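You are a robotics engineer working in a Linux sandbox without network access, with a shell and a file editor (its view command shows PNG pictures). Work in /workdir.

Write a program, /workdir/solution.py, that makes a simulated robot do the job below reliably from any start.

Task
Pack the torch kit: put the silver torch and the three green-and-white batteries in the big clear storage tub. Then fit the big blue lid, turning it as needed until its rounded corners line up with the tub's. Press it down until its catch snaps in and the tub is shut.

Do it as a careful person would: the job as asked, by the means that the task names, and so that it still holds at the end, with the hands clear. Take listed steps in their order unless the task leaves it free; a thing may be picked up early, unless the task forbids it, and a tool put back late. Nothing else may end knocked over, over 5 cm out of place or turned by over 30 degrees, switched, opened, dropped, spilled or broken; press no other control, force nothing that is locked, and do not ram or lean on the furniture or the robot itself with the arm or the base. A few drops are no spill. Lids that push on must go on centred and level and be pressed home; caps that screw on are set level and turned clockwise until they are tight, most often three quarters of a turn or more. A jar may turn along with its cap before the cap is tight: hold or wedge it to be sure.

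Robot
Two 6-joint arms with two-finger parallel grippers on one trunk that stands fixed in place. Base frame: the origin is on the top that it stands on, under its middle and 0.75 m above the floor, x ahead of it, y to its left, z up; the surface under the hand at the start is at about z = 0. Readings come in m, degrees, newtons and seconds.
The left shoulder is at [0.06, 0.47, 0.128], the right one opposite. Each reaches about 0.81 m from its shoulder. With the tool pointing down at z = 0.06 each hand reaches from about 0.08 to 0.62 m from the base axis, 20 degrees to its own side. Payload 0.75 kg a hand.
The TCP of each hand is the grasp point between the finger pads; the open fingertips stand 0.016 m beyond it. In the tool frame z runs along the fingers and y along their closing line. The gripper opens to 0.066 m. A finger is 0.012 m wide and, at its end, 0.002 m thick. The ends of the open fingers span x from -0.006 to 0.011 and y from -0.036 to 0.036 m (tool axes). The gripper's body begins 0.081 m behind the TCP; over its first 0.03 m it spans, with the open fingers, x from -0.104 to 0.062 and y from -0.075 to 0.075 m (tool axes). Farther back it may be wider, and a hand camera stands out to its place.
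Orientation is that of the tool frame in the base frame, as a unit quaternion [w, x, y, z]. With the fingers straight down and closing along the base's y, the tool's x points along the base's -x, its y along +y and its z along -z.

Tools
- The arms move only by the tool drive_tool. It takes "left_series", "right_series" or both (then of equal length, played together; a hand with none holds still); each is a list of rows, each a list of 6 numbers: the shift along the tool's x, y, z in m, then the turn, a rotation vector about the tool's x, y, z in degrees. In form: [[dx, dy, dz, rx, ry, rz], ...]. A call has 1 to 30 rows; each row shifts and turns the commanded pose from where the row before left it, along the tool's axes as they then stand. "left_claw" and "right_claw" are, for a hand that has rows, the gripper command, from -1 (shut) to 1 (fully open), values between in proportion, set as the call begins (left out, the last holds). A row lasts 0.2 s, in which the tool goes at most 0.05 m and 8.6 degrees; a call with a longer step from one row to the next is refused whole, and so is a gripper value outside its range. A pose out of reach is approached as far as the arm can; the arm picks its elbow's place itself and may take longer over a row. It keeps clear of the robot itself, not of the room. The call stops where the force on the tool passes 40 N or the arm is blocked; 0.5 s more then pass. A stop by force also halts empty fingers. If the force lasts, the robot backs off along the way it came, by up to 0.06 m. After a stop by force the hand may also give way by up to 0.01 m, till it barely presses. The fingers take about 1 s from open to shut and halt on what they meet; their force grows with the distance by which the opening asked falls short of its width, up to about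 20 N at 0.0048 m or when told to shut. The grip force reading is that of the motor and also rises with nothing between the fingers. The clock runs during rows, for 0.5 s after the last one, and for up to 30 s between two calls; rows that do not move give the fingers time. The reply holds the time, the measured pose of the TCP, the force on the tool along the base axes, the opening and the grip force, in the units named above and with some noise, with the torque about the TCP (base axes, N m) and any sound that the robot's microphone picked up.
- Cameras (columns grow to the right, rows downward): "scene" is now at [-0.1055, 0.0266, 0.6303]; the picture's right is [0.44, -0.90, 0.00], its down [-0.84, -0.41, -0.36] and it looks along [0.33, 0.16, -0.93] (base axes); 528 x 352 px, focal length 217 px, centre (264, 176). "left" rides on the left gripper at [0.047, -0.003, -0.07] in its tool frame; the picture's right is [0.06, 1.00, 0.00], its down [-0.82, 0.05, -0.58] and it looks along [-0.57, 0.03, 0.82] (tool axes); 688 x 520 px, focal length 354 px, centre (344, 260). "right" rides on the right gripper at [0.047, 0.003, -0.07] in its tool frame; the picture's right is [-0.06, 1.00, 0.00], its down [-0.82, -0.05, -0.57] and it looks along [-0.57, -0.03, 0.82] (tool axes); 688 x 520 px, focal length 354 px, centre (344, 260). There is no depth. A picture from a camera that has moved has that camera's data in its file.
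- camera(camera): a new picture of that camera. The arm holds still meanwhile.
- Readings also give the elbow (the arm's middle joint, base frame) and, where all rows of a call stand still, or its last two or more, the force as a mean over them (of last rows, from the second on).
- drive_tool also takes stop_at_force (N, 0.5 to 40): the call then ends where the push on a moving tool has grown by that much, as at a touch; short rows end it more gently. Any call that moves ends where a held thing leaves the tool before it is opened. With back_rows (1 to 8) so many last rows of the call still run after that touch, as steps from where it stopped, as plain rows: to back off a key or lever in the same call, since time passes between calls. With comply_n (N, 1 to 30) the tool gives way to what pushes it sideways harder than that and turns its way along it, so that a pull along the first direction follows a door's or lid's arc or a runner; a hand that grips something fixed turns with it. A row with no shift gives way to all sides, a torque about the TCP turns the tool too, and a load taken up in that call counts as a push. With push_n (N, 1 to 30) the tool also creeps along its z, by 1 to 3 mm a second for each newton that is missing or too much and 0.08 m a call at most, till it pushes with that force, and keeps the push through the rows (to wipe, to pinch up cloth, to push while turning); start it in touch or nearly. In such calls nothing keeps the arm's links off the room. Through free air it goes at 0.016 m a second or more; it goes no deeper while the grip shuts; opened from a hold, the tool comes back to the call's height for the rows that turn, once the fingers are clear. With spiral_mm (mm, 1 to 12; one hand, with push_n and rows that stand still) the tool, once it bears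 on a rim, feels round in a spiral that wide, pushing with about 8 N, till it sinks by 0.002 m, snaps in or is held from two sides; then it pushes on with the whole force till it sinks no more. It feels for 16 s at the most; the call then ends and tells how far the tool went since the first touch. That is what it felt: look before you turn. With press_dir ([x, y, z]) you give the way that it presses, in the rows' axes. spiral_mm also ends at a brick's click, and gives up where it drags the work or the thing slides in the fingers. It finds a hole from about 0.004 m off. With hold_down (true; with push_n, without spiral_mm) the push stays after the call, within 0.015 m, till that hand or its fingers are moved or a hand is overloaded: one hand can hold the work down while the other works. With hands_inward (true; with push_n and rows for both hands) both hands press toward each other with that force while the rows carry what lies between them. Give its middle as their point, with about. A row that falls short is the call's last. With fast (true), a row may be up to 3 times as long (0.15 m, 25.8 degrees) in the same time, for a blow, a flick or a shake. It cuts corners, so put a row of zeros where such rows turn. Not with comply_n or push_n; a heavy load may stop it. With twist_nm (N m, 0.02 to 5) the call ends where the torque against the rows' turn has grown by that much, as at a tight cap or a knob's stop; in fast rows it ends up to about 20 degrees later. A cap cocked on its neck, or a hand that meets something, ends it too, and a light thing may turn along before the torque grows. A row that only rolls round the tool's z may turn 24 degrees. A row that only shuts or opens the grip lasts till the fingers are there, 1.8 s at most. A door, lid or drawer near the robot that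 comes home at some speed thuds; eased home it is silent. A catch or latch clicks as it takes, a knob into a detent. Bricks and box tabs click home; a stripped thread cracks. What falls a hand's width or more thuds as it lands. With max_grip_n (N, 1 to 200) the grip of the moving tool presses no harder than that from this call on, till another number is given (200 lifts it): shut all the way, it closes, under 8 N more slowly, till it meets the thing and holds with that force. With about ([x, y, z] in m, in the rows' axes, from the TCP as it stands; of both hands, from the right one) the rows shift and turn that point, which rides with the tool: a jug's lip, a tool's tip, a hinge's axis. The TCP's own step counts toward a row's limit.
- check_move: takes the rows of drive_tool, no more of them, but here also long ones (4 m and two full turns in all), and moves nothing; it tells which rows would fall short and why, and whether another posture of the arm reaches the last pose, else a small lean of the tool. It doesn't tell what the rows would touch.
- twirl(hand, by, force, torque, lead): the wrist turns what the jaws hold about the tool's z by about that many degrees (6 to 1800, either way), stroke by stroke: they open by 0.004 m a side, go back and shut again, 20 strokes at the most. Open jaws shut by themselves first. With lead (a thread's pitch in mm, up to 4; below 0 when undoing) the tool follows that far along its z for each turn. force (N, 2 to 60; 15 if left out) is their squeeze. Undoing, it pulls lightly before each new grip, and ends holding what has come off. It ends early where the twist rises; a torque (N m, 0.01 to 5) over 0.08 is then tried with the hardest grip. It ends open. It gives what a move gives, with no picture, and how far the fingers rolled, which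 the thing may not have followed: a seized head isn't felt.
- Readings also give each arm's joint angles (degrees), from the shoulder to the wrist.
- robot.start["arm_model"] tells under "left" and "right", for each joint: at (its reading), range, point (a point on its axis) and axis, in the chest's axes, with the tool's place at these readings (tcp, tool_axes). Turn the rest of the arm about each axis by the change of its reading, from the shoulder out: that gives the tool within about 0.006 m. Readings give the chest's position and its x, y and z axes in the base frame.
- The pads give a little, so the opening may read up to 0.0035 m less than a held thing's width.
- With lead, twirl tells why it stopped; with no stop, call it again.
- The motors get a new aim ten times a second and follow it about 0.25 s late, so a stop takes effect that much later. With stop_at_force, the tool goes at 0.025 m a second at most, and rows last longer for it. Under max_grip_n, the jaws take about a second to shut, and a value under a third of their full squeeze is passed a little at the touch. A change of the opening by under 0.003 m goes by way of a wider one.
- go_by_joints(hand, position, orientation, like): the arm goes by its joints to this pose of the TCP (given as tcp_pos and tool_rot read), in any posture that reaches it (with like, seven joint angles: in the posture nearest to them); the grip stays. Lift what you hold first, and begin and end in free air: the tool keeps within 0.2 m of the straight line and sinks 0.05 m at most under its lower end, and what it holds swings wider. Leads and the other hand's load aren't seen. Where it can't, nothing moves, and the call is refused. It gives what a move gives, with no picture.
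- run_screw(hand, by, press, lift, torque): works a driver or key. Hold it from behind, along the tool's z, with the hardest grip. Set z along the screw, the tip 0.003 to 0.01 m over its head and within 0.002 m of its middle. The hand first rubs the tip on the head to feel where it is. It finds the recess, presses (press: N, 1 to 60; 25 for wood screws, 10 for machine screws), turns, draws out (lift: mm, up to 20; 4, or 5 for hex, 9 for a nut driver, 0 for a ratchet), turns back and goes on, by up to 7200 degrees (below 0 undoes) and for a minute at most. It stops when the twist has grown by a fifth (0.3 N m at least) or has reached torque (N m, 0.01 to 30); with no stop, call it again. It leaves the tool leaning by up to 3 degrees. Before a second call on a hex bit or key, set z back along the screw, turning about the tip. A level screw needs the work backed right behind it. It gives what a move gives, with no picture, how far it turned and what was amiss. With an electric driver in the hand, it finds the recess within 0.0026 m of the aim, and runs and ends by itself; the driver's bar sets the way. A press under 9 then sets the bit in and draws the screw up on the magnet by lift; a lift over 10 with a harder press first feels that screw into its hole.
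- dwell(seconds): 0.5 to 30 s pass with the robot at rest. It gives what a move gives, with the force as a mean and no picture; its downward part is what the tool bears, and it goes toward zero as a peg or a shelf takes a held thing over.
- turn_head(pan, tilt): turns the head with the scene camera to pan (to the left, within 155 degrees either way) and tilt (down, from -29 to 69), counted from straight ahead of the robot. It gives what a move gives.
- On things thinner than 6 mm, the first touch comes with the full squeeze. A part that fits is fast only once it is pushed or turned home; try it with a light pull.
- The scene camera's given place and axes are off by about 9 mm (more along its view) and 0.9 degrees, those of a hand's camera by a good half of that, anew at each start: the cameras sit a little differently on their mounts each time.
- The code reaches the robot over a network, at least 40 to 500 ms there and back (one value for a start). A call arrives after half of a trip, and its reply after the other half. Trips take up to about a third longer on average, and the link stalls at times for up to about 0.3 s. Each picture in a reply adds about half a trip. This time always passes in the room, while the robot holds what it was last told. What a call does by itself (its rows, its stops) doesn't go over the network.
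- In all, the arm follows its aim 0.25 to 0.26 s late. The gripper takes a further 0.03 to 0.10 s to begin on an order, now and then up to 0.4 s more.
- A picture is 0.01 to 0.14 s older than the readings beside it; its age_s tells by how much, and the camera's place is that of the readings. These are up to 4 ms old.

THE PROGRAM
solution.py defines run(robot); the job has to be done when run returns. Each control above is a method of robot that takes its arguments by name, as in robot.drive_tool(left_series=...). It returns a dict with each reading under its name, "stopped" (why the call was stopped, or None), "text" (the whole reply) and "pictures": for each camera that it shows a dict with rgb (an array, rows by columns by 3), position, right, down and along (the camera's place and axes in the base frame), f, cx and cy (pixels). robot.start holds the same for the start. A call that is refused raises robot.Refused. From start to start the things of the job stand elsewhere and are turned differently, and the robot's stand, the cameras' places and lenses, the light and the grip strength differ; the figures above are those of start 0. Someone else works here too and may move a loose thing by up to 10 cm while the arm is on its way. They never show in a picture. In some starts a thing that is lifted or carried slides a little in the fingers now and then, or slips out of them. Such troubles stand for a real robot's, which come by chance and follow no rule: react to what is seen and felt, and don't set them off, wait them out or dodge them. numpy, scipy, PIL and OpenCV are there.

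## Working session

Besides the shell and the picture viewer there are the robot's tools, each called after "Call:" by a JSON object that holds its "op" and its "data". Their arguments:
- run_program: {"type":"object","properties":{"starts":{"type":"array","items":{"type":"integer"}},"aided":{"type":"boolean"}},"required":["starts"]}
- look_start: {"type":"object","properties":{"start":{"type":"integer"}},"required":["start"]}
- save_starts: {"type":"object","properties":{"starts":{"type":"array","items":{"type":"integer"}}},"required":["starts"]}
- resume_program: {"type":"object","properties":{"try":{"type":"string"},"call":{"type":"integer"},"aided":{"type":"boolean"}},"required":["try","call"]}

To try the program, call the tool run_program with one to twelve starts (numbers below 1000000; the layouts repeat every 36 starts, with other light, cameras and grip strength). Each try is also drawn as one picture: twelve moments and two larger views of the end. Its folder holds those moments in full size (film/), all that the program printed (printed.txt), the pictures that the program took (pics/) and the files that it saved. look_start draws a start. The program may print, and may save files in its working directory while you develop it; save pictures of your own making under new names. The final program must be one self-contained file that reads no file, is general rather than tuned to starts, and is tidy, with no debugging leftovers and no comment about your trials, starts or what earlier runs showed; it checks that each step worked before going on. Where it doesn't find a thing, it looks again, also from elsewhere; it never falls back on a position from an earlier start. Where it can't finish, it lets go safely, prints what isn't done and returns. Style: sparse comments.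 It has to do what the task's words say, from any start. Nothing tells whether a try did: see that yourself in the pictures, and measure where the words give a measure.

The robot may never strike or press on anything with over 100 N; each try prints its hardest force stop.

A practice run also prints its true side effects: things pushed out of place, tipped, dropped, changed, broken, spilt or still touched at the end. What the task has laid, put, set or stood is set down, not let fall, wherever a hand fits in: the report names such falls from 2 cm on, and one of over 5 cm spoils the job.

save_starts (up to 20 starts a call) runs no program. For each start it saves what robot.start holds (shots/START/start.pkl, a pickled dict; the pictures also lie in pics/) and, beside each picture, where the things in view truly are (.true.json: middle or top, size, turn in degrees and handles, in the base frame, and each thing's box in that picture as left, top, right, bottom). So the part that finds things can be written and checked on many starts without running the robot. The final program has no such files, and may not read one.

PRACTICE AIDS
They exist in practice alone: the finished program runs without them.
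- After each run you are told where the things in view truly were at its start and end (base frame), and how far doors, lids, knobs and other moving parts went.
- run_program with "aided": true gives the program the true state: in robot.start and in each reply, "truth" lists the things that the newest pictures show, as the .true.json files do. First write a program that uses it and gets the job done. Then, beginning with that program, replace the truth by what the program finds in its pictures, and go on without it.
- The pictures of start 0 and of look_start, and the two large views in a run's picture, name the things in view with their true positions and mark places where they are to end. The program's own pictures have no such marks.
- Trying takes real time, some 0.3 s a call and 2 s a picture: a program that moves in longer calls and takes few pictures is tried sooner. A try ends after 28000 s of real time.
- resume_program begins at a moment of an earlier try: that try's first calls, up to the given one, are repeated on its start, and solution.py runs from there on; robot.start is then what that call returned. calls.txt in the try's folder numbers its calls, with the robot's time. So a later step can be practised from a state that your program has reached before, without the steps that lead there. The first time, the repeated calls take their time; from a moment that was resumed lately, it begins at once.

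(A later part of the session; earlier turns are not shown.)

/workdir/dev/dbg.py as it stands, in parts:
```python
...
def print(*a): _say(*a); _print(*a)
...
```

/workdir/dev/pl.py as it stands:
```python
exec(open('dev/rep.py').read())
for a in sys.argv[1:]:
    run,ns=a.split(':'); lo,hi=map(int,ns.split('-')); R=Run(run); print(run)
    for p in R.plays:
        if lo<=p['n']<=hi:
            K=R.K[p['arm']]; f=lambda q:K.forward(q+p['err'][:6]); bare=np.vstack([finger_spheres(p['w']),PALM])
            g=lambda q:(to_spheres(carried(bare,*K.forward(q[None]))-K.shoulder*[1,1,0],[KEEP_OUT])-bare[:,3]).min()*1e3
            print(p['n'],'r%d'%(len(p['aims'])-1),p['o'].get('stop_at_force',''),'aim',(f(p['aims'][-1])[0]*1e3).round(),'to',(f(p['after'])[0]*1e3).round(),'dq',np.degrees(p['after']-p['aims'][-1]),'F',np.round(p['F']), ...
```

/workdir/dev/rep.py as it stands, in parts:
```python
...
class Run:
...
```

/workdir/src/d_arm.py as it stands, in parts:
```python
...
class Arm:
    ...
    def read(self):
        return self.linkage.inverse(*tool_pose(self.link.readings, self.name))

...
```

Call:
{"op": "run_program", "data": {"starts": [16,21,23,27,28,29,31,32], "aided": true}}

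```text
start 16: the program ran to its end; ended at 848 s after 377 calls; force stops 0; side effects: none; picture: runs/037_start16/film.png
truly, at the start (base frame, m): torch middle [0.28, 0.137, 0.022], turned -90.0 degrees; clear storage tub middle [0.29, -0.063, 0.054], turned -90.0 degrees; battery middle [0.162, 0.295, 0.007], turned 122.0 degrees; battery middle [0.379, 0.18, 0.007], turned -62.0 degrees; battery middle [0.281, 0.347, 0.007], turned 114.0 degrees; eraser middle [0.34, 0.317, 0.006], turned -90.0 degrees; surface spray bottle trigger middle [0.294, 0.52, 0.18], turned to -0.0 degrees (shut 0.0, open 20.0); surface spray bottle middle [0.325, 0.52, 0.112], turned 0.0 degrees; blue tub lid middle [0.29, -0.353, 0.007], turned -90.0 degrees
truly, at the end (base frame, m): torch middle [0.287, -0.049, 0.026], turned -55.0 degrees; clear storage tub middle [0.29, -0.049, 0.054], turned -90.0 degrees; battery middle [0.328, -0.001, 0.011], turned -84.0 degrees; battery middle [0.36, -0.037, 0.011], turned 63.0 degrees; surface spray bottle trigger middle [0.294, 0.52, 0.18], turned to -0.0 degrees (shut 0.0, open 20.0); surface spray bottle middle [0.325, 0.52, 0.112], turned 0.0 degrees; gift box lid middle [0.26, 0.72, 0.087], turned -84.0 degrees; eraser middle [0.34, 0.317, 0.006], turned -90.0 degrees; battery middle [0.344, -0.638, 0.011], turned -90.0 degrees; gift box middle [0.26, 0.72, 0.039], turned -84.0 degrees; pink battery box lid middle [0.37, -0.66, 0.028], turned to -0.0 degrees (shut 0.0, open 110.0); pink battery box middle [0.37, -0.66, 0.011], turned -90.0 degrees; battery middle [0.396, -0.648, 0.011], turned -89.0 degrees; battery middle [0.369, -0.685, 0.011], turned -93.0 degrees
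truly, parts that move: surface spray bottle trigger turns from 0 (shut) to 20 (open) degrees: -0 at the start, -0 to -0 on the way, -0 at the end; pink battery box lid turns from 0 (shut) to 110 (open) degrees: -0 at the start, -0 to -0 on the way, -0 at the end
Setback: something is in the way
Setback: something is in the way
Setback: no free way for the lid
The tub is shut.

start 21: the program ran to its end; ended at 712 s after 275 calls; force stops 0; side effects: none; picture: runs/037_start21/film.png
truly, at the start (base frame, m): torch middle [0.323, 0.157, 0.022], turned -130.0 degrees; clear storage tub middle [0.29, -0.056, 0.054], turned -90.0 degrees; battery middle [0.111, 0.188, 0.007], turned 7.0 degrees; battery middle [0.243, 0.36, 0.007], turned 100.0 degrees; battery middle [0.219, 0.421, 0.007], turned -25.0 degrees; eraser middle [0.34, 0.324, 0.006], turned -90.0 degrees; pink battery box lid middle [0.37, -0.609, 0.028], turned to -0.0 degrees (shut 0.0, open 110.0); battery middle [0.345, -0.588, 0.011], turned -90.0 degrees; blue tub lid middle [0.29, -0.346, 0.007], turned -90.0 degrees; surface spray bottle trigger middle [0.294, 0.57, 0.18], turned to -0.0 degrees (shut 0.0, open 20.0); battery middle [0.396, -0.598, 0.011], turned -89.0 degrees; pink battery box middle [0.37, -0.609, 0.011], turned -90.0 degrees; battery middle [0.369, -0.635, 0.011], turned -93.0 degrees; surface spray bottle middle [0.325, 0.57, 0.112], turned 0.0 degrees
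truly, at the end (base frame, m): torch middle [0.29, -0.068, 0.026], turned 41.0 degrees; clear storage tub middle [0.293, -0.054, 0.054], turned -90.0 degrees; battery middle [0.318, -0.129, 0.011], turned -138.0 degrees; battery middle [0.234, -0.018, 0.011], turned -87.0 degrees; battery middle [0.344, -0.098, 0.011], turned 147.0 degrees; surface spray bottle trigger middle [0.294, 0.57, 0.18], turned to -0.0 degrees (shut 0.0, open 20.0); surface spray bottle middle [0.325, 0.57, 0.112], turned 0.0 degrees; battery middle [0.345, -0.588, 0.011], turned -90.0 degrees; pink battery box lid middle [0.37, -0.609, 0.028], turned to -0.0 degrees (shut 0.0, open 110.0); eraser middle [0.34, 0.324, 0.006], turned -90.0 degrees; pink battery box middle [0.37, -0.609, 0.011], turned -90.0 degrees; gift box lid middle [0.26, 0.77, 0.087], turned -84.0 degrees; battery middle [0.396, -0.598, 0.011], turned -89.0 degrees; battery middle [0.369, -0.635, 0.011], turned -93.0 degrees; gift box middle [0.26, 0.77, 0.039], turned -84.0 degrees
truly, parts that move: pink battery box lid turns from 0 (shut) to 110 (open) degrees: -0 at the start, -0 to -0 on the way, -0 at the end; surface spray bottle trigger turns from 0 (shut) to 20 (open) degrees: -0 at the start, -0 to -0 on the way, -0 at the end; catch slides from 0 (shut) to 2 (open) mm: -0 at the start, -0 to -0 on the way, -0 at the end
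The tub is shut.

start 23: the program ran to its end; ended at 545 s after 247 calls; force stops 0; side effects: none; picture: runs/037_start23/film.png
truly, at the start (base frame, m): torch middle [0.25, 0.205, 0.022], turned 2.0 degrees; clear storage tub middle [0.211, -0.048, 0.054], turned -98.0 degrees; battery middle [0.193, 0.148, 0.007], turned 9.0 degrees; battery middle [0.371, 0.278, 0.007], turned -2.0 degrees; battery middle [0.276, 0.31, 0.007], turned -152.0 degrees; eraser middle [0.34, 0.343, 0.006], turned -90.0 degrees; pink battery box lid middle [0.37, -0.609, 0.028], turned to -0.0 degrees (shut 0.0, open 110.0); battery middle [0.345, -0.588, 0.011], turned -90.0 degrees; battery middle [0.396, -0.598, 0.011], turned -89.0 degrees; blue tub lid middle [0.29, -0.327, 0.007], turned -90.0 degrees; pink battery box middle [0.37, -0.609, 0.011], turned -90.0 degrees; battery middle [0.369, -0.635, 0.011], turned -93.0 degrees; surface spray bottle middle [0.325, 0.57, 0.112], turned 0.0 degrees
truly, at the end (base frame, m): torch middle [0.205, -0.059, 0.026], turned 28.0 degrees; clear storage tub middle [0.207, -0.036, 0.054], turned -99.0 degrees; battery middle [0.165, -0.016, 0.011], turned -64.0 degrees; battery middle [0.23, 0.016, 0.011], turned 76.0 degrees; surface spray bottle trigger middle [0.294, 0.57, 0.18], turned to -0.0 degrees (shut 0.0, open 20.0); surface spray bottle middle [0.325, 0.57, 0.112], turned 0.0 degrees; battery middle [0.345, -0.588, 0.011], turned -90.0 degrees; eraser middle [0.34, 0.343, 0.006], turned -90.0 degrees; pink battery box lid middle [0.37, -0.609, 0.028], turned to -0.0 degrees (shut 0.0, open 110.0); pink battery box middle [0.37, -0.609, 0.011], turned -90.0 degrees; battery middle [0.396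, -0.598, 0.011], turned -89.0 degrees; battery middle [0.369, -0.635, 0.011], turned -93.0 degrees; gift box middle [0.26, 0.77, 0.039], turned -84.0 degrees
truly, parts that move: pink battery box lid turns from 0 (shut) to 110 (open) degrees: -0 at the start, -0 to -0 on the way, -0 at the end; surface spray bottle trigger turns from 0 (shut) to 20 (open) degrees: -0 at the start, -0 to -0 on the way, -0 at the end
The tub is shut.

start 27: the program ran to its end; ended at 891 s after 388 calls; force stops 0; side effects: none; picture: runs/037_start27/film.png
truly, at the start (base frame, m): torch middle [0.312, 0.15, 0.022], turned 70.0 degrees; clear storage tub middle [0.29, -0.07, 0.054], turned -90.0 degrees; battery middle [0.198, 0.097, 0.007], turned -88.0 degrees; battery middle [0.266, 0.355, 0.007], turned 45.0 degrees; battery middle [0.221, 0.239, 0.007], turned -72.0 degrees; eraser middle [0.34, 0.31, 0.006], turned -90.0 degrees; surface spray bottle trigger middle [0.294, 0.52, 0.18], turned to -0.0 degrees (shut 0.0, open 20.0); blue tub lid middle [0.29, -0.36, 0.007], turned -90.0 degrees
truly, at the end (base frame, m): torch middle [0.296, -0.098, 0.026], turned 47.0 degrees; clear storage tub middle [0.293, -0.088, 0.054], turned -93.0 degrees; battery middle [0.251, -0.052, 0.011], turned -86.0 degrees; battery middle [0.355, -0.135, 0.011], turned -76.0 degrees; battery middle [0.329, -0.154, 0.011], turned -74.0 degrees; surface spray bottle trigger middle [0.294, 0.52, 0.18], turned to -0.0 degrees (shut 0.0, open 20.0); surface spray bottle middle [0.325, 0.52, 0.112], turned 0.0 degrees; battery middle [0.345, -0.638, 0.011], turned -90.0 degrees; eraser middle [0.34, 0.31, 0.006], turned -90.0 degrees; pink battery box lid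 middle [0.37, -0.659, 0.028], turned to -0.0 degrees (shut 0.0, open 110.0); gift box middle [0.26, 0.72, 0.039], turned -84.0 degrees; pink battery box middle [0.37, -0.659, 0.011], turned -90.0 degrees; battery middle [0.396, -0.648, 0.011], turned -89.0 degrees; battery middle [0.369, -0.685, 0.011], turned -93.0 degrees; blue tub lid middle [0.293, -0.089, 0.107], turned -93.0 degrees
truly, parts that move: surface spray bottle trigger turns from 0 (shut) to 20 (open) degrees: -0 at the start, -0 to -0 on the way, -0 at the end; pink battery box lid turns from 0 (shut) to 110 (open) degrees: -0 at the start, -0 to -0 on the way, -0 at the end
Setback: something is in the way
Setback: something is in the way
The tub is shut.

start 28: the program ran to its end; ended at 922 s after 347 calls; force stops 0; side effects: toy tub was pushed out of place; picture: runs/037_start28/film.png
truly, at the start (base frame, m): torch middle [0.151, 0.146, 0.022], turned 171.0 degrees; clear storage tub middle [0.29, -0.045, 0.054], turned -90.0 degrees; battery middle [0.274, 0.37, 0.007], turned -141.0 degrees; battery middle [0.381, 0.244, 0.007], turned 40.0 degrees; battery middle [0.312, 0.425, 0.007], turned 21.0 degrees; eraser middle [0.34, 0.335, 0.006], turned -90.0 degrees; pink battery box lid middle [0.37, -0.609, 0.028], turned to -0.0 degrees (shut 0.0, open 110.0); battery middle [0.345, -0.588, 0.011], turned -90.0 degrees; blue tub lid middle [0.29, -0.335, 0.007], turned -90.0 degrees; battery middle [0.396, -0.598, 0.011], turned -89.0 degrees; pink battery box middle [0.37, -0.609, 0.011], turned -90.0 degrees; battery middle [0.369, -0.635, 0.011], turned -93.0 degrees; surface spray bottle trigger middle [0.294, 0.57, 0.18], turned to -0.0 degrees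 (shut 0.0, open 20.0); surface spray bottle middle [0.325, 0.57, 0.112], turned 0.0 degrees
truly, at the end (base frame, m): clear storage tub middle [0.225, -0.058, 0.054], turned -94.0 degrees; surface spray bottle trigger middle [0.294, 0.57, 0.18], turned to -0.0 degrees (shut 0.0, open 20.0); surface spray bottle middle [0.325, 0.57, 0.112], turned 0.0 degrees; battery middle [0.345, -0.588, 0.011], turned -90.0 degrees; pink battery box lid middle [0.37, -0.609, 0.028], turned to -0.0 degrees (shut 0.0, open 110.0); eraser middle [0.34, 0.335, 0.006], turned -90.0 degrees; pink battery box middle [0.37, -0.609, 0.011], turned -90.0 degrees; gift box lid middle [0.26, 0.77, 0.087], turned -84.0 degrees; battery middle [0.396, -0.598, 0.011], turned -89.0 degrees; battery middle [0.369, -0.635, 0.011], turned -93.0 degrees; gift box middle [0.26, 0.77, 0.039], turned -84.0 degrees
truly, parts that move: pink battery box lid turns from 0 (shut) to 110 (open) degrees: -0 at the start, -0 to -0 on the way, -0 at the end; surface spray bottle trigger turns from 0 (shut) to 20 (open) degrees: -0 at the start, -0 to -0 on the way, -0 at the end
Setback: something is in the way
Setback: something is in the way
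The tub is shut.

start 29: the program ran to its end; ended at 1326 s after 604 calls; force stops 0; side effects: none; picture: runs/037_start29/film.png
truly, at the start (base frame, m): torch middle [0.314, 0.108, 0.022], turned 1.0 degrees; clear storage tub middle [0.302, -0.059, 0.054], turned 91.0 degrees; battery middle [0.216, 0.236, 0.007], turned 118.0 degrees; battery middle [0.343, 0.215, 0.007], turned 156.0 degrees; battery middle [0.132, 0.21, 0.007], turned 130.0 degrees; blue tub lid middle [0.29, -0.328, 0.007], turned -90.0 degrees; eraser middle [0.34, 0.342, 0.006], turned -90.0 degrees
truly, at the end (base frame, m): torch middle [0.293, -0.066, 0.026], turned 45.0 degrees; clear storage tub middle [0.296, -0.051, 0.054], turned 93.0 degrees; battery middle [0.238, -0.032, 0.011], turned 131.0 degrees; battery middle [0.283, -0.027, 0.011], turned 86.0 degrees; battery middle [0.341, -0.099, 0.011], turned -54.0 degrees; surface spray bottle trigger middle [0.294, 0.57, 0.18], turned to -0.0 degrees (shut 0.0, open 20.0); surface spray bottle middle [0.325, 0.57, 0.112], turned 0.0 degrees; battery middle [0.344, -0.588, 0.011], turned -90.0 degrees; pink battery box lid middle [0.37, -0.61, 0.028], turned to -0.0 degrees (shut 0.0, open 110.0); eraser middle [0.34, 0.342, 0.006], turned -90.0 degrees; pink battery box middle [0.37, -0.61, 0.011], turned -90.0 degrees; gift box lid middle [0.26, 0.77, 0.087], turned -84.0 degrees; battery middle [0.396, -0.598, 0.011], turned -89.0 degrees; battery middle [0.369, -0.635, 0.011], turned -93.0 degrees; gift box middle [0.26, 0.77, 0.039], turned -84.0 degrees
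truly, parts that move: surface spray bottle trigger turns from 0 (shut) to 20 (open) degrees: -0 at the start, -0 to -0 on the way, -0 at the end; pink battery box lid turns from 0 (shut) to 110 (open) degrees: -0 at the start, -0 to -0 on the way, -0 at the end
Setback: something is in the way
Setback: stopped in row 1 (right hand): the held thing left the tool; the commanded pose is now the measured one
Setback: stopped in row 3 (right hand): the held thing left the tool; the commanded pose is now the measured one
Setback: stopped in row 2 (right hand): the held thing left the tool; the commanded pose is now the measured one
The tub is shut.

start 31: the program ran to its end; ended at 1550 s after 569 calls; force stops 0; side effects: spare on the floor; spare was dropped, not set down; picture: runs/037_start31/film.png
truly, at the start (base frame, m): torch middle [0.28, 0.135, 0.022], turned -90.0 degrees; clear storage tub middle [0.29, -0.065, 0.054], turned -90.0 degrees; battery middle [0.373, 0.257, 0.007], turned 19.0 degrees; battery middle [0.347, 0.155, 0.007], turned -156.0 degrees; battery middle [0.375, 0.32, 0.007], turned 82.0 degrees; eraser middle [0.34, 0.315, 0.006], turned -90.0 degrees; blue tub lid middle [0.29, -0.355, 0.007], turned -90.0 degrees; surface spray bottle trigger middle [0.294, 0.52, 0.18], turned to -0.0 degrees (shut 0.0, open 20.0); surface spray bottle middle [0.325, 0.52, 0.112], turned 0.0 degrees
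truly, at the end (base frame, m): torch middle [0.268, -0.067, 0.026], turned -46.0 degrees; clear storage tub middle [0.285, -0.058, 0.054], turned -89.0 degrees; battery middle [0.347, -0.05, 0.011], turned 56.0 degrees; battery middle [0.307, -0.019, 0.011], turned 103.0 degrees; surface spray bottle trigger middle [0.294, 0.52, 0.18], turned to -0.0 degrees (shut 0.0, open 20.0); surface spray bottle middle [0.325, 0.52, 0.112], turned 0.0 degrees; gift box lid middle [0.26, 0.72, 0.087], turned -84.0 degrees; gift box middle [0.26, 0.72, 0.039], turned -84.0 degrees; blue tub lid middle [0.29, -0.355, 0.007], turned -90.0 degrees; eraser middle [0.34, 0.315, 0.006], turned -90.0 degrees; battery middle [0.344, -0.638, 0.011], turned -90.0 degrees; pink battery box lid middle [0.37, -0.66, 0.028], turned to -0.0 degrees (shut 0.0, open 110.0); pink battery box middle [0.37, -0.66, 0.011], turned -90.0 degrees; battery middle [0.396, -0.648, 0.011], turned -89.0 degrees; microfibre cloth middle [-0.049, 0.809, -0.007]; battery middle [0.369, -0.685, 0.011], turned -93.0 degrees
truly, parts that move: surface spray bottle trigger turns from 0 (shut) to 20 (open) degrees: -0 at the start, -0 to -0 on the way, -0 at the end; pink battery box lid turns from 0 (shut) to 110 (open) degrees: -0 at the start, -0 to -0 on the way, -0 at the end
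Setback: no way to move the battery
Setback: the fingers missed the battery
Setback: no battery where one was expected
Setback: something is in the way
Setback: a part of the kit was not found
Setback: a part of the kit was not found
Setback: no battery where one was expected
Setback: no battery where one was expected
Setback: a part of the kit was not found
Setback: a part of the kit was not found
Setback: no battery where one was expected
too many setbacks

start 32: the program ran to its end; ended at 925 s after 412 calls; force stops 0; side effects: none; picture: runs/037_start32/film.png
truly, at the start (base frame, m): torch middle [0.327, 0.094, 0.022], turned -178.0 degrees; clear storage tub middle [0.29, -0.101, 0.054], turned -90.0 degrees; battery middle [0.379, 0.169, 0.007], turned 152.0 degrees; battery middle [0.218, 0.163, 0.007], turned 39.0 degrees; battery middle [0.169, 0.31, 0.007], turned -139.0 degrees; eraser middle [0.34, 0.279, 0.006], turned -90.0 degrees; blue tub lid middle [0.29, -0.391, 0.007], turned -90.0 degrees
truly, at the end (base frame, m): torch middle [0.302, -0.111, 0.026], turned 148.0 degrees; clear storage tub middle [0.296, -0.093, 0.054], turned -89.0 degrees; battery middle [0.318, -0.061, 0.011], turned 102.0 degrees; battery middle [0.267, -0.166, 0.011], turned -22.0 degrees; battery middle [0.353, -0.054, 0.011], turned 81.0 degrees; surface spray bottle middle [0.325, 0.57, 0.112], turned 0.0 degrees; battery middle [0.344, -0.588, 0.011], turned -90.0 degrees; pink battery box lid middle [0.37, -0.61, 0.028], turned to -0.0 degrees (shut 0.0, open 110.0); pink battery box middle [0.37, -0.61, 0.011], turned -90.0 degrees; battery middle [0.396, -0.598, 0.011], turned -89.0 degrees; battery middle [0.369, -0.635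, 0.011], turned -93.0 degrees; eraser middle [0.34, 0.279, 0.006], turned -90.0 degrees; blue tub lid middle [0.296, -0.093, 0.107], turned -89.0 degrees
truly, parts that move: pink battery box lid turns from 0 (shut) to 110 (open) degrees: -0 at the start, -0 to -0 on the way, -0 at the end; surface spray bottle trigger turns from 0 (shut) to 20 (open) degrees: -0 at the start, -0 to -0 on the way, -0 at the end; catch slides from 0 (shut) to 2 (open) mm: -0 at the start, -0 to -0 on the way, -0 at the end
Setback: something is in the way
Setback: no free way for the lid
The tub is shut.
```

```bash
cd /workdir; cut -c1-210 runs/037_start31/log.txt | grep -v "stock\|bearings\|find " | head -60; echo; cut -c1-210 runs/037_start28/log.txt | grep -v "stock\|bearings\|find \|misfit" | head -70
```

```text
[ 162 #46]  tub moved 0.8 tub at [293. -64.  -0.] err [ 2.6  0.6 -0. ] yaw 0.3 sc 167.00
[ 170 #54] kit ['battery at [351. 155.   7.] err [4.4 0.4 0. ] yaw -1.3 sc 0.65', 'battery at [381. 321.   7.] err [5.6 1.2 0. ] yaw -1.5 sc 0.60', 'battery at [377. 257.   7.] err [3.9 0.1 0. ] yaw -2.8 sc 0.5
[ 181 #57]  see l torch at [282. 132.  18.] err [ 2. -3.  0.] yaw 0.2 sc 0.72 el 60
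[ 181 #57]  grip left elbow 108 c0.5 lean 15 roll 7 w 0.0294 0.054 place left elbow 41 c2.7 lean 17 roll 10 [271.5 -59.   23.7]
[ 204 #61]  agreement 0.66
[ 226 #73]  took w 0.0268 from-plan [-1.1  1.3  2.1] torch at [275. 150.  68.] err [-0.8 -1.6  1.5] yaw 0.9 sc 0.72
[ 226 #74]  swung -0.0 z 69 [(array([-13.5,   1.1,   2.3]), 1)]
[ 257 #81]  swung 0.0 z 260 [(array([-11.6,  -2. ,   4.2]), 17)]
[ 278 #89]  laid pos-plan [-0.6 -1.1  4.1] lean 17 F [-2.1, 4.5, 5.0]
[ 294 #94]  see l battery at [375. 323.   7.] err [-0.4  3.2  0. ] yaw -1.6 sc 0.79 el 63
[ 294 #94] Setback: no way to move the battery
[ 294 #94] recover
[ 302 #99]  see l battery at [375. 323.   7.] err [0.  2.6 0. ] yaw -1.3 sc 0.80 el 75
[ 302 #99]  grip left elbow 85 c7.4 lean 36 roll 24 w 0.014 0.036 place left elbow 106 c3.8 lean 28 roll 2 [105.4  31.7  21.8]
[ 312 #102]  see l battery at [375. 323.   7.] err [-0.2  2.6  0. ] yaw -2.0 sc 0.82 el 58
[ 331 #112] ['heard: thud, thud']
[ 331 #112] Setback: the fingers missed the battery
[ 331 #112] recover
[ 343 #118] Setback: no battery where one was expected
[ 343 #118] recover
[ 349 #122]  see l battery at [380. 254.   7.] err [1.2 3.  0. ] yaw -1.1 sc 0.83 el 70
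[ 349 #122]  grip left elbow 101 c0.3 lean 21 roll 6 w 0.014 0.032 place left elbow 43 c2.2 lean 23 roll 20 [344.  -53.9  25.7]
[ 359 #125]  see l battery at [379. 253.   7.] err [-0.   2.5  0. ] yaw -0.9 sc 0.80 el 83
[ 382 #136]  took w 0.0126 from-plan [ 0.8 -0.3  1.2] battery at [362. 242.  60.] err [0.6 3.3 1.4] yaw -0.0 sc 0.83
[ 392 #140]  tub moved 6.1 tub at [291. -59.   0.] err [1.4 1.  0. ] yaw -0.1 sc 184.00
[ 423 #151] Setback: something is in the way
[ 423 #151] recover
[ 461 #165]  see l battery at [383. 252.   7.] err [0.6 2.4 0. ] yaw -1.4 sc 0.81 el 87
[ 461 #165]  grip left elbow 107 c0.4 lean 15 roll 6 w 0.014 0.032 place left elbow 44 c2.2 lean 27 roll 25 [338.5 -41.4  23.1]
[ 469 #168]  see l battery at [383. 252.   7.] err [0.7 1.8 0. ] yaw -0.4 sc 0.80 el 83
[ 490 #178]  took w 0.0127 from-plan [0.9 0.8 0.3] battery at [369. 253.  56.] err [0.7 3.9 0.2] yaw 0.3 sc 0.81
[ 515 #188]  laid pos-plan [ 0.9 -0.2  2.3] lean 27 F [0.9, -4.2, 3.4]
[ 528 #193]  see l battery at [348. 157.   7.] err [0.9 2.1 0. ] yaw 1.5 sc 0.78 el 71
[ 528 #193]  grip left elbow 92 c0.2 lean 9 roll 6 w 0.014 0.032 place left elbow 54 c1.4 lean 15 roll 13 [310.1  -7.4  22.2]
[ 540 #196]  see l battery at [347. 157.   7.] err [0.  1.8 0. ] yaw 0.4 sc 0.78 el 78
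[ 564 #208]  took w 0.0128 from-plan [ 1.1 -1.2  0.4] battery at [343. 155.  61.] err [-0.6  3.1  0.2] yaw -0.5 sc 0.78
[ 586 #214]  tub moved 6.3 tub at [290. -57.   0.] err [2.8 0.6 0. ] yaw 2.8 sc 149.00
[ 605 #224]  laid pos-plan [ 1.9 -1.1  2.2] lean 10 F [-0.3, 0.6, 4.0]
[ 626 #230]  tub moved 5.7 tub at [288. -57.   0.] err [2.6 0.6 0. ] yaw -0.6 sc 250.00
[ 765 #284] Setback: a part of the kit was not found
[ 765 #284] recover
[ 916 #341] Setback: a part of the kit was not found
[ 916 #341] recover
[1013 #376] kit ['battery at [207. 627.   7.] err [-99.9 646.2  -4. ] yaw -19.0 sc 0.34']
[1022 #379] Setback: no battery where one was expected
[1022 #379] recover
[1125 #414] kit ['battery at [207. 627.   7.] err [-100.1  646.1   -4. ] yaw -20.6 sc 0.36']
[1131 #417] Setback: no battery where one was expected
[1131 #417] recover
[1296 #475] Setback: a part of the kit was not found
[1296 #475] recover
[1448 #532] Setback: a part of the kit was not found
[1448 #532] recover
[1539 #566] kit ['battery at [208. 629.   7.] err [-98.6 647.7  -4. ] yaw -18.7 sc 0.34']
[1549 #569] Setback: no battery where one was expected
[1549 #569] too many setbacks
[1549 #569] end rss 525 MB cpu 391 s

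[ 153 #46]  tub moved 0.3 tub at [288. -46.  -0.] err [-2.  -1.2 -0. ] yaw 0.4 sc 169.00
[ 160 #54] kit ['torch at [152. 144.  18.] err [ 1. -2.  0.] yaw -0.7 sc 0.76', 'battery at [311. 424.   7.] err [-0.5 -0.8  0. ] yaw -0.6 sc 0.66', 'battery at [274. 370.   7.] err [0.  0.4 0. ] yaw 3.3 sc 0.6
[ 169 #57]  see l torch at [140. 142.  18.] err [-11.  -4.   0.] yaw 2.6 sc 0.79 el 55
[ 169 #57]  grip right elbow 54 c1.5 lean 22 roll 21 w 0.0294 0.054 place right elbow 58 c1.2 lean 15 roll 13 [268.  -38.7  26.9]
[ 195 #62]  see r torch at [147. 148.  18.] err [-3.6  1.8  0. ] yaw -0.7 sc 0.74 el 79
[ 195 #62]  grip right elbow 64 c1.2 lean 28 roll 28 w 0.0294 0.054 place right elbow 60 c1.0 lean 14 roll 13 [270.3 -31.7  28.8]
[ 220 #66]  agreement 0.47
[ 245 #79]  took w 0.0287 from-plan [-0.3  0.4 -1.7] torch at [135. 120.  57.] err [-4.9  0.9 -1.9] yaw -1.7 sc 0.74
[ 248 #81]  swung 0.0 z 236 [(array([-8.7, -1.6, -0.6]), 3)]
[ 269 #87]  tub moved 95.4 tub at [216. -74.  -0.] err [-3.2 -2.  -0. ] yaw 0.5 sc 292.00
[ 269 #87]  swung 0.0 z 298 [(array([-15. ,   1.2,   1. ]), 41)]
[ 269 #88]  swung 0.0 z 298 [(array([-14.2,   0.6,   1. ]), 41)]
[ 275 #91]  swung 0.0 z 297 [(array([-14.2,   1.6,   0.5]), 33)]
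[ 281 #94] Setback: something is in the way
[ 281 #94] recover
[ 338 #112]  see l torch at [ 70. 188.  18.] err [-2.5 -4.2  0. ] yaw -5.1 sc 0.77 el 57
[ 338 #112]  grip right elbow 55 c1.9 lean 31 roll 28 w 0.0294 0.054 place right elbow 66 c0.5 lean 15 roll 6 [208.5 -58.7  29.3]
[ 360 #117]  see r torch at [ 73. 195.  18.] err [ 0.9  3.  -0. ] yaw 0.8 sc 0.78 el 51
[ 360 #117]  grip right elbow 49 c1.7 lean 28 roll 28 w 0.0294 0.054 place right elbow 60 c0.3 lean 12 roll 10 [204.3 -60.   28.9]
[ 382 #120]  agreement 0.71
[ 401 #130]  took w 0.0286 from-plan [ 0.2  2.9 -2.7] torch at [ 71. 166.  48.] err [-0.1  1.6 -2.2] yaw 0.9 sc 0.78
[ 403 #132]  swung -0.0 z 157 [(array([15.5, -1.5, -1.8]), 34)]
[ 414 #136]  tub moved 24.5 tub at [222. -62.  -0.] err [-2.5 -1.1 -0. ] yaw -0.7 sc 286.00
[ 414 #136]  swung 0.0 z 298 [(array([15.8, -3.6, -0. ]), 18)]
[ 414 #137]  swung 0.0 z 298 [(array([15.8, -3.6, -0. ]), 18)]
[ 420 #140]  swung 0.0 z 298 [(array([16.7, -2.5,  0.3]), 17)]
[ 440 #146]  laid pos-plan [ 0.   0.3 -0.3] lean 11 F [-0.9, -4.4, 11.0]
[ 461 #152]  see l battery at [270. 369.   7.] err [-4.1 -0.5  0. ] yaw 1.9 sc 0.78 el 86
[ 461 #152]  grip left elbow 124 c0.1 lean 0 roll 0 w 0.014 0.032 place left elbow 57 c1.4 lean 15 roll 13 [258.9 -24.4  22.2]
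[ 470 #155]  see l battery at [270. 370.   7.] err [-3.7 -0.1  0. ] yaw 1.8 sc 0.76 el 72
[ 490 #164]  took w 0.0125 from-plan [-1.7  0.8  2.6] battery at [267. 372.  60.] err [-5.4 -0.1  2.4] yaw 0.6 sc 0.78
[ 516 #174]  laid pos-plan [ 2.7 -1.9  2.4] lean 16 F [-6.1, 16.4, 9.6]
[ 529 #179]  see l battery at [309. 427.   7.] err [-3.4  1.5  0. ] yaw -3.0 sc 0.84 el 50
[ 529 #179]  grip left elbow 136 c0.4 lean 21 roll 0 w 0.014 0.032 place left elbow 55 c1.2 lean 22 roll 7 [ 201.6 -110.8   22.1]
[ 541 #182]  see l battery at [310. 425.   7.] err [-2.3 -0.5  0. ] yaw -0.8 sc 0.82 el 51
[ 561 #192]  took w 0.0126 from-plan [1.3 0.  4. ] battery at [293. 417.  62.] err [-1.8  0.1  3.8] yaw 0.2 sc 0.84
[ 577 #197]  tub moved 6.4 tub at [219. -64.   0.] err [-4.2 -1.5  0. ] yaw 0.7 sc 180.00
[ 594 #206] Setback: something is in the way
[ 594 #206] recover
[ 633 #221]  see l battery at [310. 424.   7.] err [-3.3 -0.3  0. ] yaw -0.5 sc 0.83 el 62
[ 633 #221]  grip left elbow 130 c0.1 lean 14 roll 0 w 0.014 0.032 place left elbow 65 c1.2 lean 25 roll 21 [ 179.7 -112.8   23.1]
[ 639 #224]  see l battery at [310. 423.   7.] err [-3.  -0.8  0. ] yaw -0.4 sc 0.84 el 59
[ 659 #234]  took w 0.0131 from-plan [ 0.9 -0.   3.9] battery at [297. 419.  60.] err [-3.6  0.5  3.2] yaw -0.5 sc 0.83
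[ 690 #246]  laid pos-plan [-0.6 -5.3  3.1] lean 25 F [-5.1, 23.1, 3.8]
[ 702 #251]  see l battery at [379. 246.   7.] err [-2.3  1.8  0. ] yaw 0.3 sc 0.73 el 52
[ 702 #251]  grip left elbow 102 c0.4 lean 21 roll 6 w 0.014 0.032 place left elbow 51 c3.3 lean 17 roll 15 [173.6 -82.2  28. ]
[ 721 #255]  see l battery at [378. 244.   7.] err [-2.9 -0.1  0. ] yaw -0.2 sc 0.77 el 82
[ 743 #266]  took w 0.0128 from-plan [ 1.8 -1.5  2.5] battery at [361. 234.  59.] err [-2.4  0.4  2.1] yaw -0.7 sc 0.73
[ 771 #276]  laid pos-plan [ 0.5 -1.9 -0.2] lean 18 F [-1.6, 8.8, 9.2]
[ 792 #282]  pinch right elbow 146 c0.5 lean 30 roll 12 [  -4.4 -122.7   20.6] aside [-6.  6.  0.] seat right elbow 110 c0.2 lean 30 roll 12 [ -13.6 -122.   120.6]
[ 810 #287]  reference [ 2.3  0.7 -1.7] [ 0.6 -0.2 -0.6] 262.0
[ 840 #304]  took w 0.0167 from-plan [-6.7  4.8  1.1] lid at [ 278. -327.   50.] err [-5.4 -0.3 -0.4] yaw 1.4 sc 116.00
[ 844 #307]  held lid at [ 281. -326.  162.] err [-2.1  0.7  1.2] yaw -0.3 sc 120.00 tilt 2 true [1] w 0.0167
[ 874 #328]  laid pos-plan [ 1.4  0.1 -1. ] lean 31 F [-2.0, -11.3, 1.9]
[ 896 #337] ['heard: snap']
[ 901 #340]  press 22 [223.1 -62.5 120.4] [-3.6, -8.5, -3.5]
[ 911 #344] recover
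[ 921 #347] The tub is shut.
[ 921 #347] end rss 425 MB cpu 169 s
```

```bash
cd /workdir; cat dev/trk.py | head -30; python dev/trk.py 037_start28 | cut -c1-200 | head -30; python dev/pl.py 037_start28:79-112 | cut -c1-220
```

```text
exec(open('dev/rep.py').read())
for run in sys.argv[1:]:
    R=Run(run); last=[]; print(run)
    for n,p in R.P.items():
        for t in R.true(n,BATTERY):
            k=(round(t.p[0]*1e3),round(t.p[1]*1e3),round(np.degrees(yaw_of(t.r))))
            if norm(t.p[:2]-[.06,.47])<0.16 and t.p[2]<0.012 and not any(abs(k[0]-l[0])+abs(k[1]-l[1])<2 and abs(k[2]-l[2])<3 for l in last): print('  ',n,k); last.append(k)
037_start28
037_start28
79 r9  aim [146. 117. 103.] to [148. 114.  63.] dq [-0.2  3.7  0.4 -0.3 -0.7 -0.2] F [ 3. 21. -4.] w28.7 ko 381/376 
80 r15  aim [146. 113. 253.] to [145. 114. 236.] dq [-0.   1.6 -0.1  0.3  0.9 -0.2] F [ -3. -26. -12.] w28.9 ko 433/430 
82 r30  aim [191.  51. 416.] to [192.  67. 384.] dq [ 0.2  3.4 -0.1 -0.1 -0.2 -0.1] F [ 4. 22. 11.] w28.9 ko 477/473 
83 r30  aim [255. -86. 323.] to [258. -77. 306.] dq [ 0.1  2.4 -0.2  0.1 -0.2  0. ] F [ 7. 16.  6.] w28.9 ko 365/363 
84 r10  aim [ 257. -105.  315.] to [259. -98. 297.] dq [ 0.3  2.1  0.4 -0.1 -0.5  0. ] F [ 9. 17.  7.] w29.0 ko 353/349 
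89 r7  aim [198. -95. 307.] to [198. -93. 297.] dq [ 0.   0.8  0.9  0.2 -0.5 -0. ] F [ -2.  -6. -11.] w29.0 ko 355/351 
92 r30 20 aim [197. -76. 150.] to [197. -92. 289.] dq [ -0.7  -2.8 -23.2  -0.6  26.7   1.2] F [ -5. -13. -13.] w29.0 ko 273/347 row 4 (right hand):
93 r4 26 aim [195. -98. 296.] to [198. -92. 286.] dq [-0.1  2.4 -1.2  0.1  0.9 -0.1] F [ 6. 17.  7.] w29.0 ko 346/346 
94 r2  aim [198. -92. 286.] to [198. -92. 285.] dq [-0.1  0.1  0.1  0.1 -0.1  0. ] F [ -5. -13. -10.] w29.0 ko 346/345 
96 r30  aim [171. 105. 256.] to [173. 108. 257.] dq [-0.2  0.7 -1.2  0.   0.5 -0.1] F [1. 1. 2.] w29.0 ko 414/417 
97 r8  aim [170.  93. 196.] to [171.  95. 189.] dq [-0.   0.8 -0.3 -0.2  0.1  0.4] F [0. 0. 2.] w29.0 ko 394/394 
98 r20 14 aim [166.  96.  97.] to [168.  99. 103.] dq [-0.2 -0.1 -1.   0.3  0.5 -0.2] F [ 2.  6. 12.] w29.0 ko 365/369 
99 r16  aim [117. 139. 110.] to [119. 133.  87.] dq [-0.4  1.4  1.2  0.8 -0.1 -0.7] F [ -1. -22.  -4.] w29.0 ko 398/391 
100 r13  aim [ 81. 167. 103.] to [ 82. 165.  83.] dq [-0.1  1.7 -0.  -0.2  0.5  0.3] F [  0. -25.  -4.] w29.0 ko 420/417 
101 r9  aim [ 55. 188.  89.] to [ 56. 186.  69.] dq [-0.1  1.8 -0.3 -0.   0.4  0. ] F [  1. -29.  -4.] w29.0 ko 437/435 
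102 r9  aim [ 60. 187.  35.] to [ 59. 187.  24.] dq [ 0.1  1.7 -1.6  0.   1.2  0.2] F [-1.  6.  5.] w29.0 ko 431/432 
103 r3  aim [ 54. 191.  59.] to [ 58. 188.  22.] dq [-0.3  3.3  0.1 -0.5 -0.6  0.3] F [ 0. 25. -2.] w28.9 ko 434/431 
104 r2  aim [ 58. 188.  22.] to [ 59. 189.  21.] dq [-0.1  0.1  0.   0.1 -0.5 -0.4] F [  0. -19.  12.] w28.2 ko 431/432 
105 r4  aim [ 58. 188.  22.] to [ 60. 191.  24.] dq [-0.1  0.1 -0.2 -0.2 -0.8 -0.4] F [ 1.  6. -0.] w39.5 ko 431/434 
106 r9  aim [ 62. 194. 109.] to [ 61. 189.  50.] dq [ 0.1  4.7  0.8 -0.2 -0.4  0.1] F [-0. -4. -7.] w40.5 ko 444/436 
107 r4  aim [ 62. 189. 143.] to [ 62. 188.  95.] dq [ 0.1  3.6  1.2 -0.2 -0.8  0.2] F [ 0. -3. -8.] w40.5 ko 448/441 
108 r30  aim [ 257. -280.  329.] to [ 260. -274.  321.] dq [ 0.7  1.4  0.3 -0.1 -0.6  0.7] F [10.  8.  8.] w40.5 ko 264/261 
109 r12  aim [ 183. -471.  302.] to [ 184. -471.  301.] dq [ 0.2  0.4  0.1 -0.  -0.1  0.2] F [7. 2. 7.] w40.5 ko 179/179 
110 r1  aim [184. 471. 307.] to [186. 470. 306.] dq [ 0.   0.9 -0.1 -0.3  0.2 -0.5] F [ 0. -1. -0.] w66.0 ko 184/183 
111 r20  aim [141. 341. 232.] to [142. 341. 234.] dq [-0.3  0.3 -0.5  0.2  0.1 -0.4] F [-2.  3.  8.] w66.0 ko 114/115 
```

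View /workdir/runs/037_start28/film.png

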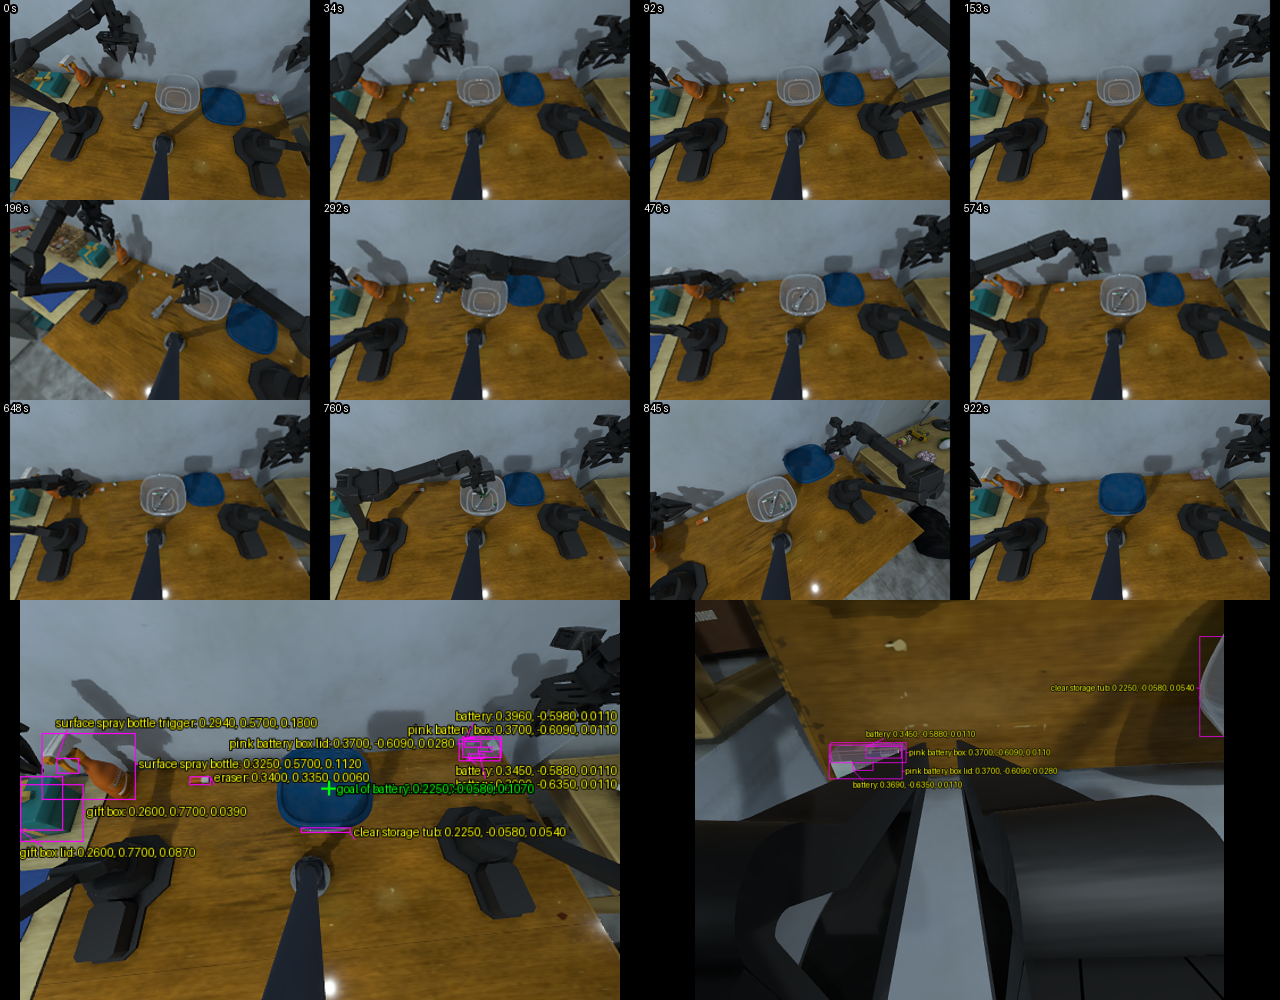

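```bash
cd /workdir; cat dev/rep.py; cat > dev/tub.py <<'EOF'
exec(open('dev/rep.py').read())
for run in sys.argv[1:]:
    R=Run(run); last=None; out=[]; pn=0
    for n,p in R.P.items():
        for t in p['truth'] or []:
            if t['name']=='clear storage tub':
                k=np.array([t['centre'][0]*1e3,t['centre'][1]*1e3,t['yaw']]).round().astype(int)
                if last is None or np.abs(k-last).max()>1: out.append('%d-%d:%s'%(pn,n,k.tolist())); last=k
                pn=n
    print(run,' '.join(out)); del R
EOF
python dev/tub.py 037_start28 037_start31 037_start16 037_start27 037_start29 037_start32 037_start23 037_start21; python dev/pl.py 037_start28:62-80 | cut -c1-220
```

```text
import pickle,sys,time,glob
exec(''.join(open(f).read() for f in sorted(glob.glob('src/[a-f]_*.py'))))
np.set_printoptions(precision=1, suppress=True, linewidth=220)
NM={TORCH:'torch',BATTERY:'battery',TUB:'clear storage tub',LID:'blue tub lid'}
class Run:
    def __init__(s,run):
        D=pickle.load(open(glob.glob(f'runs/{run}/dbg.pkl')[0],'rb')); s.S=S=D['start']; s.plays=D['plays']
        s.K={h:Linkage(S['arm_model'][h],np.array(S['chest position'])) for h in ('left','right')}
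        s.E={h:Eye(h,S,s.K.get(h)) for h in ('left','right','scene')}
        s.P={p['n']:p for p in D['pics']}
    def pic(s,n,errors=None):
        p=s.P[n]; e=s.E[p['cam']]; e.error=(errors or p['errors'])[p['cam']]; return Picture(e,p['data'])
    def true(s,n,kind):
        dz={TUB:.054,LID:.007,TORCH:.004,BATTERY:0}[kind]
        return [Thing(kind,np.array(t['centre'])-dz*UP,turn('z',rad(t['yaw']))) for t in s.P[n]['truth'] or [] if t['name']==NM[kind] and (kind is not BATTERY or t['centre'][1]>-.5)]
def show(ims,out='/tmp/a.png',cols=3,sc=0.6):
    ims=[cv2.resize(np.clip(i,0,255).astype(np.uint8),None,fx=sc,fy=sc,interpolation=cv2.INTER_AREA) for i in ims]
    ims=[i if i.ndim==3 else np.dstack([i]*3) for i in ims]
    H=max(i.shape[0] for i in ims);W=max(i.shape[1] for i in ims)
    ims=[cv2.copyMakeBorder(i,0,H-i.shape[0],0,W-i.shape[1],0) for i in ims]
    while len(ims)%cols: ims.append(np.zeros_like(ims[0]))
    cv2.imwrite(out,np.vstack([np.hstack(ims[i:i+cols]) for i in range(0,len(ims),cols)])[...,::-1])
037_start28 0-4:[290, -45, -90] 62-66:[228, -58, -98] 66-81:[219, -72, -103] 91-112:[225, -61, -94] 169-179:[223, -63, -94] 239-251:[224, -61, -94] 332-344:[225, -58, -94]
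037_start31 0-4:[290, -65, -90] 81-94:[290, -60, -90] 182-193:[287, -58, -90] 218-230:[285, -58, -89]
037_start16 0-4:[290, -63, -90] 80-94:[292, -57, -90] 150-161:[291, -55, -91] 224-236:[288, -54, -90] 360-363:[289, -51, -90] 363-375:[290, -49, -90]
037_start27 0-5:[290, -70, -90] 81-110:[288, -91, -93] 305-317:[291, -93, -93] 362-370:[291, -91, -94] 373-386:[293, -88, -93]
037_start29 0-4:[302, -59, 91] 326-337:[298, -59, 94] 468-473:[296, -58, 93] 493-504:[295, -54, 93] 589-602:[296, -51, 93]
037_start32 0-4:[290, -101, -90] 118-133:[293, -100, -90] 386-394:[294, -97, -89] 397-410:[296, -93, -89]
037_start23 0-4:[211, -48, -98] 76-89:[207, -40, -99] 112-122:[205, -40, -99] 229-232:[206, -37, -99]
037_start21 0-4:[290, -56, -90] 80-92:[288, -55, -90] 150-160:[291, -58, -90] 262-273:[293, -54, -90]
037_start28
63 r3  aim [146.  85. 221.] to [147.  87. 212.] dq [-0.1  1.1 -0.2  0.  -0.1 -0.1] F [ -2. -10.  -2.] w54.2 ko 386/385 
64 r30  aim [151. 104. 133.] to [151. 105. 129.] dq [-0.1  0.8 -0.7  0.1  0.3  0.5] F [1. 4. 6.] w54.2 ko 400/401 
65 r20  aim [144. 109.  95.] to [139. 113.  96.] dq [ 0.4  0.4 -0.9  0.2  0.1  0.2] F [-2. 11. 13.] w52.9 ko 373/376 
67 r12 20 aim [160. 136.  55.] to [158. 130.  41.] dq [ 0.1  0.8  0.9 -0.   0.1 -0.5] F [ -2. -17.   4.] w53.8 ko 396/390 
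68 r2  aim [154. 136.  52.] to [158. 132.  40.] dq [-0.4  1.   0.2  0.   0.2 -0.8] F [ -0. -21.   1.] w54.0 ko 395/392 
69 r2  aim [155. 136.  76.] to [156. 133.  41.] dq [-0.2  3.5 -0.4  0.1  0.2  0.4] F [ 2. 16. -3.] w54.0 ko 396/392 
70 r5 20 aim [162. 144.  41.] to [158. 135.  41.] dq [ 0.4 -1.3  2.  -0.5  0.6  1. ] F [ 1. 12.  1.] w53.9 ko 402/394 row 2 (right hand):
71 r5 26 aim [162. 142.  44.] to [161. 140.  46.] dq [ 0.1 -0.6  0.6 -0.1  0.1  0.3] F [ -2. -19.   3.] w54.1 ko 401/399 
72 r2  aim [161. 140.  46.] to [160. 140.  46.] dq [ 0.  -0.   0.1 -0.1 -0.3  0.3] F [ 0. -1.  3.] w54.1 ko 399/399 
73 r13 13 aim [163. 146.  33.] to [160. 144.  30.] dq [ 0.2 -0.2  0.6  0.3 -0.   0. ] F [ -1. -11.   5.] w54.1 ko 405/402 
74 r2  aim [160. 144.  30.] to [160. 144.  29.] dq [-0.   0.1 -0.1  0.1 -0.1  0.1] F [-1. -6.  4.] w54.1 ko 402/402 
75 r5  aim [160. 144.  30.] to [159. 144.  29.] dq [ 0.1  0.2 -0.1 -0.1  0.2  0.3] F [-1. -6.  3.] w36.0 ko 402/402 
76 r4 13 aim [164. 144.  31.] to [160. 143.  25.] dq [ 0.3  0.4  0.5  0.2 -0.5 -0.1] F [-1. -6.  5.] w36.0 ko 403/401 
77 r2  aim [160. 143.  25.] to [160. 143.  23.] dq [-0.   0.1 -0.   0.   0.  -0. ] F [-0. -1. 10.] w35.9 ko 401/401 
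78 r5  aim [160. 143.  25.] to [160. 143.  22.] dq [-0.   0.2  0.  -0.  -0.1  0. ] F [ 1. -0. 10.] w28.7 ko 401/401 
79 r9  aim [146. 117. 103.] to [148. 114.  63.] dq [-0.2  3.7  0.4 -0.3 -0.7 -0.2] F [ 3. 21. -4.] w28.7 ko 381/376 
80 r15  aim [146. 113. 253.] to [145. 114. 236.] dq [-0.   1.6 -0.1  0.3  0.9 -0.2] F [ -3. -26. -12.] w28.9 ko 433/430 
```

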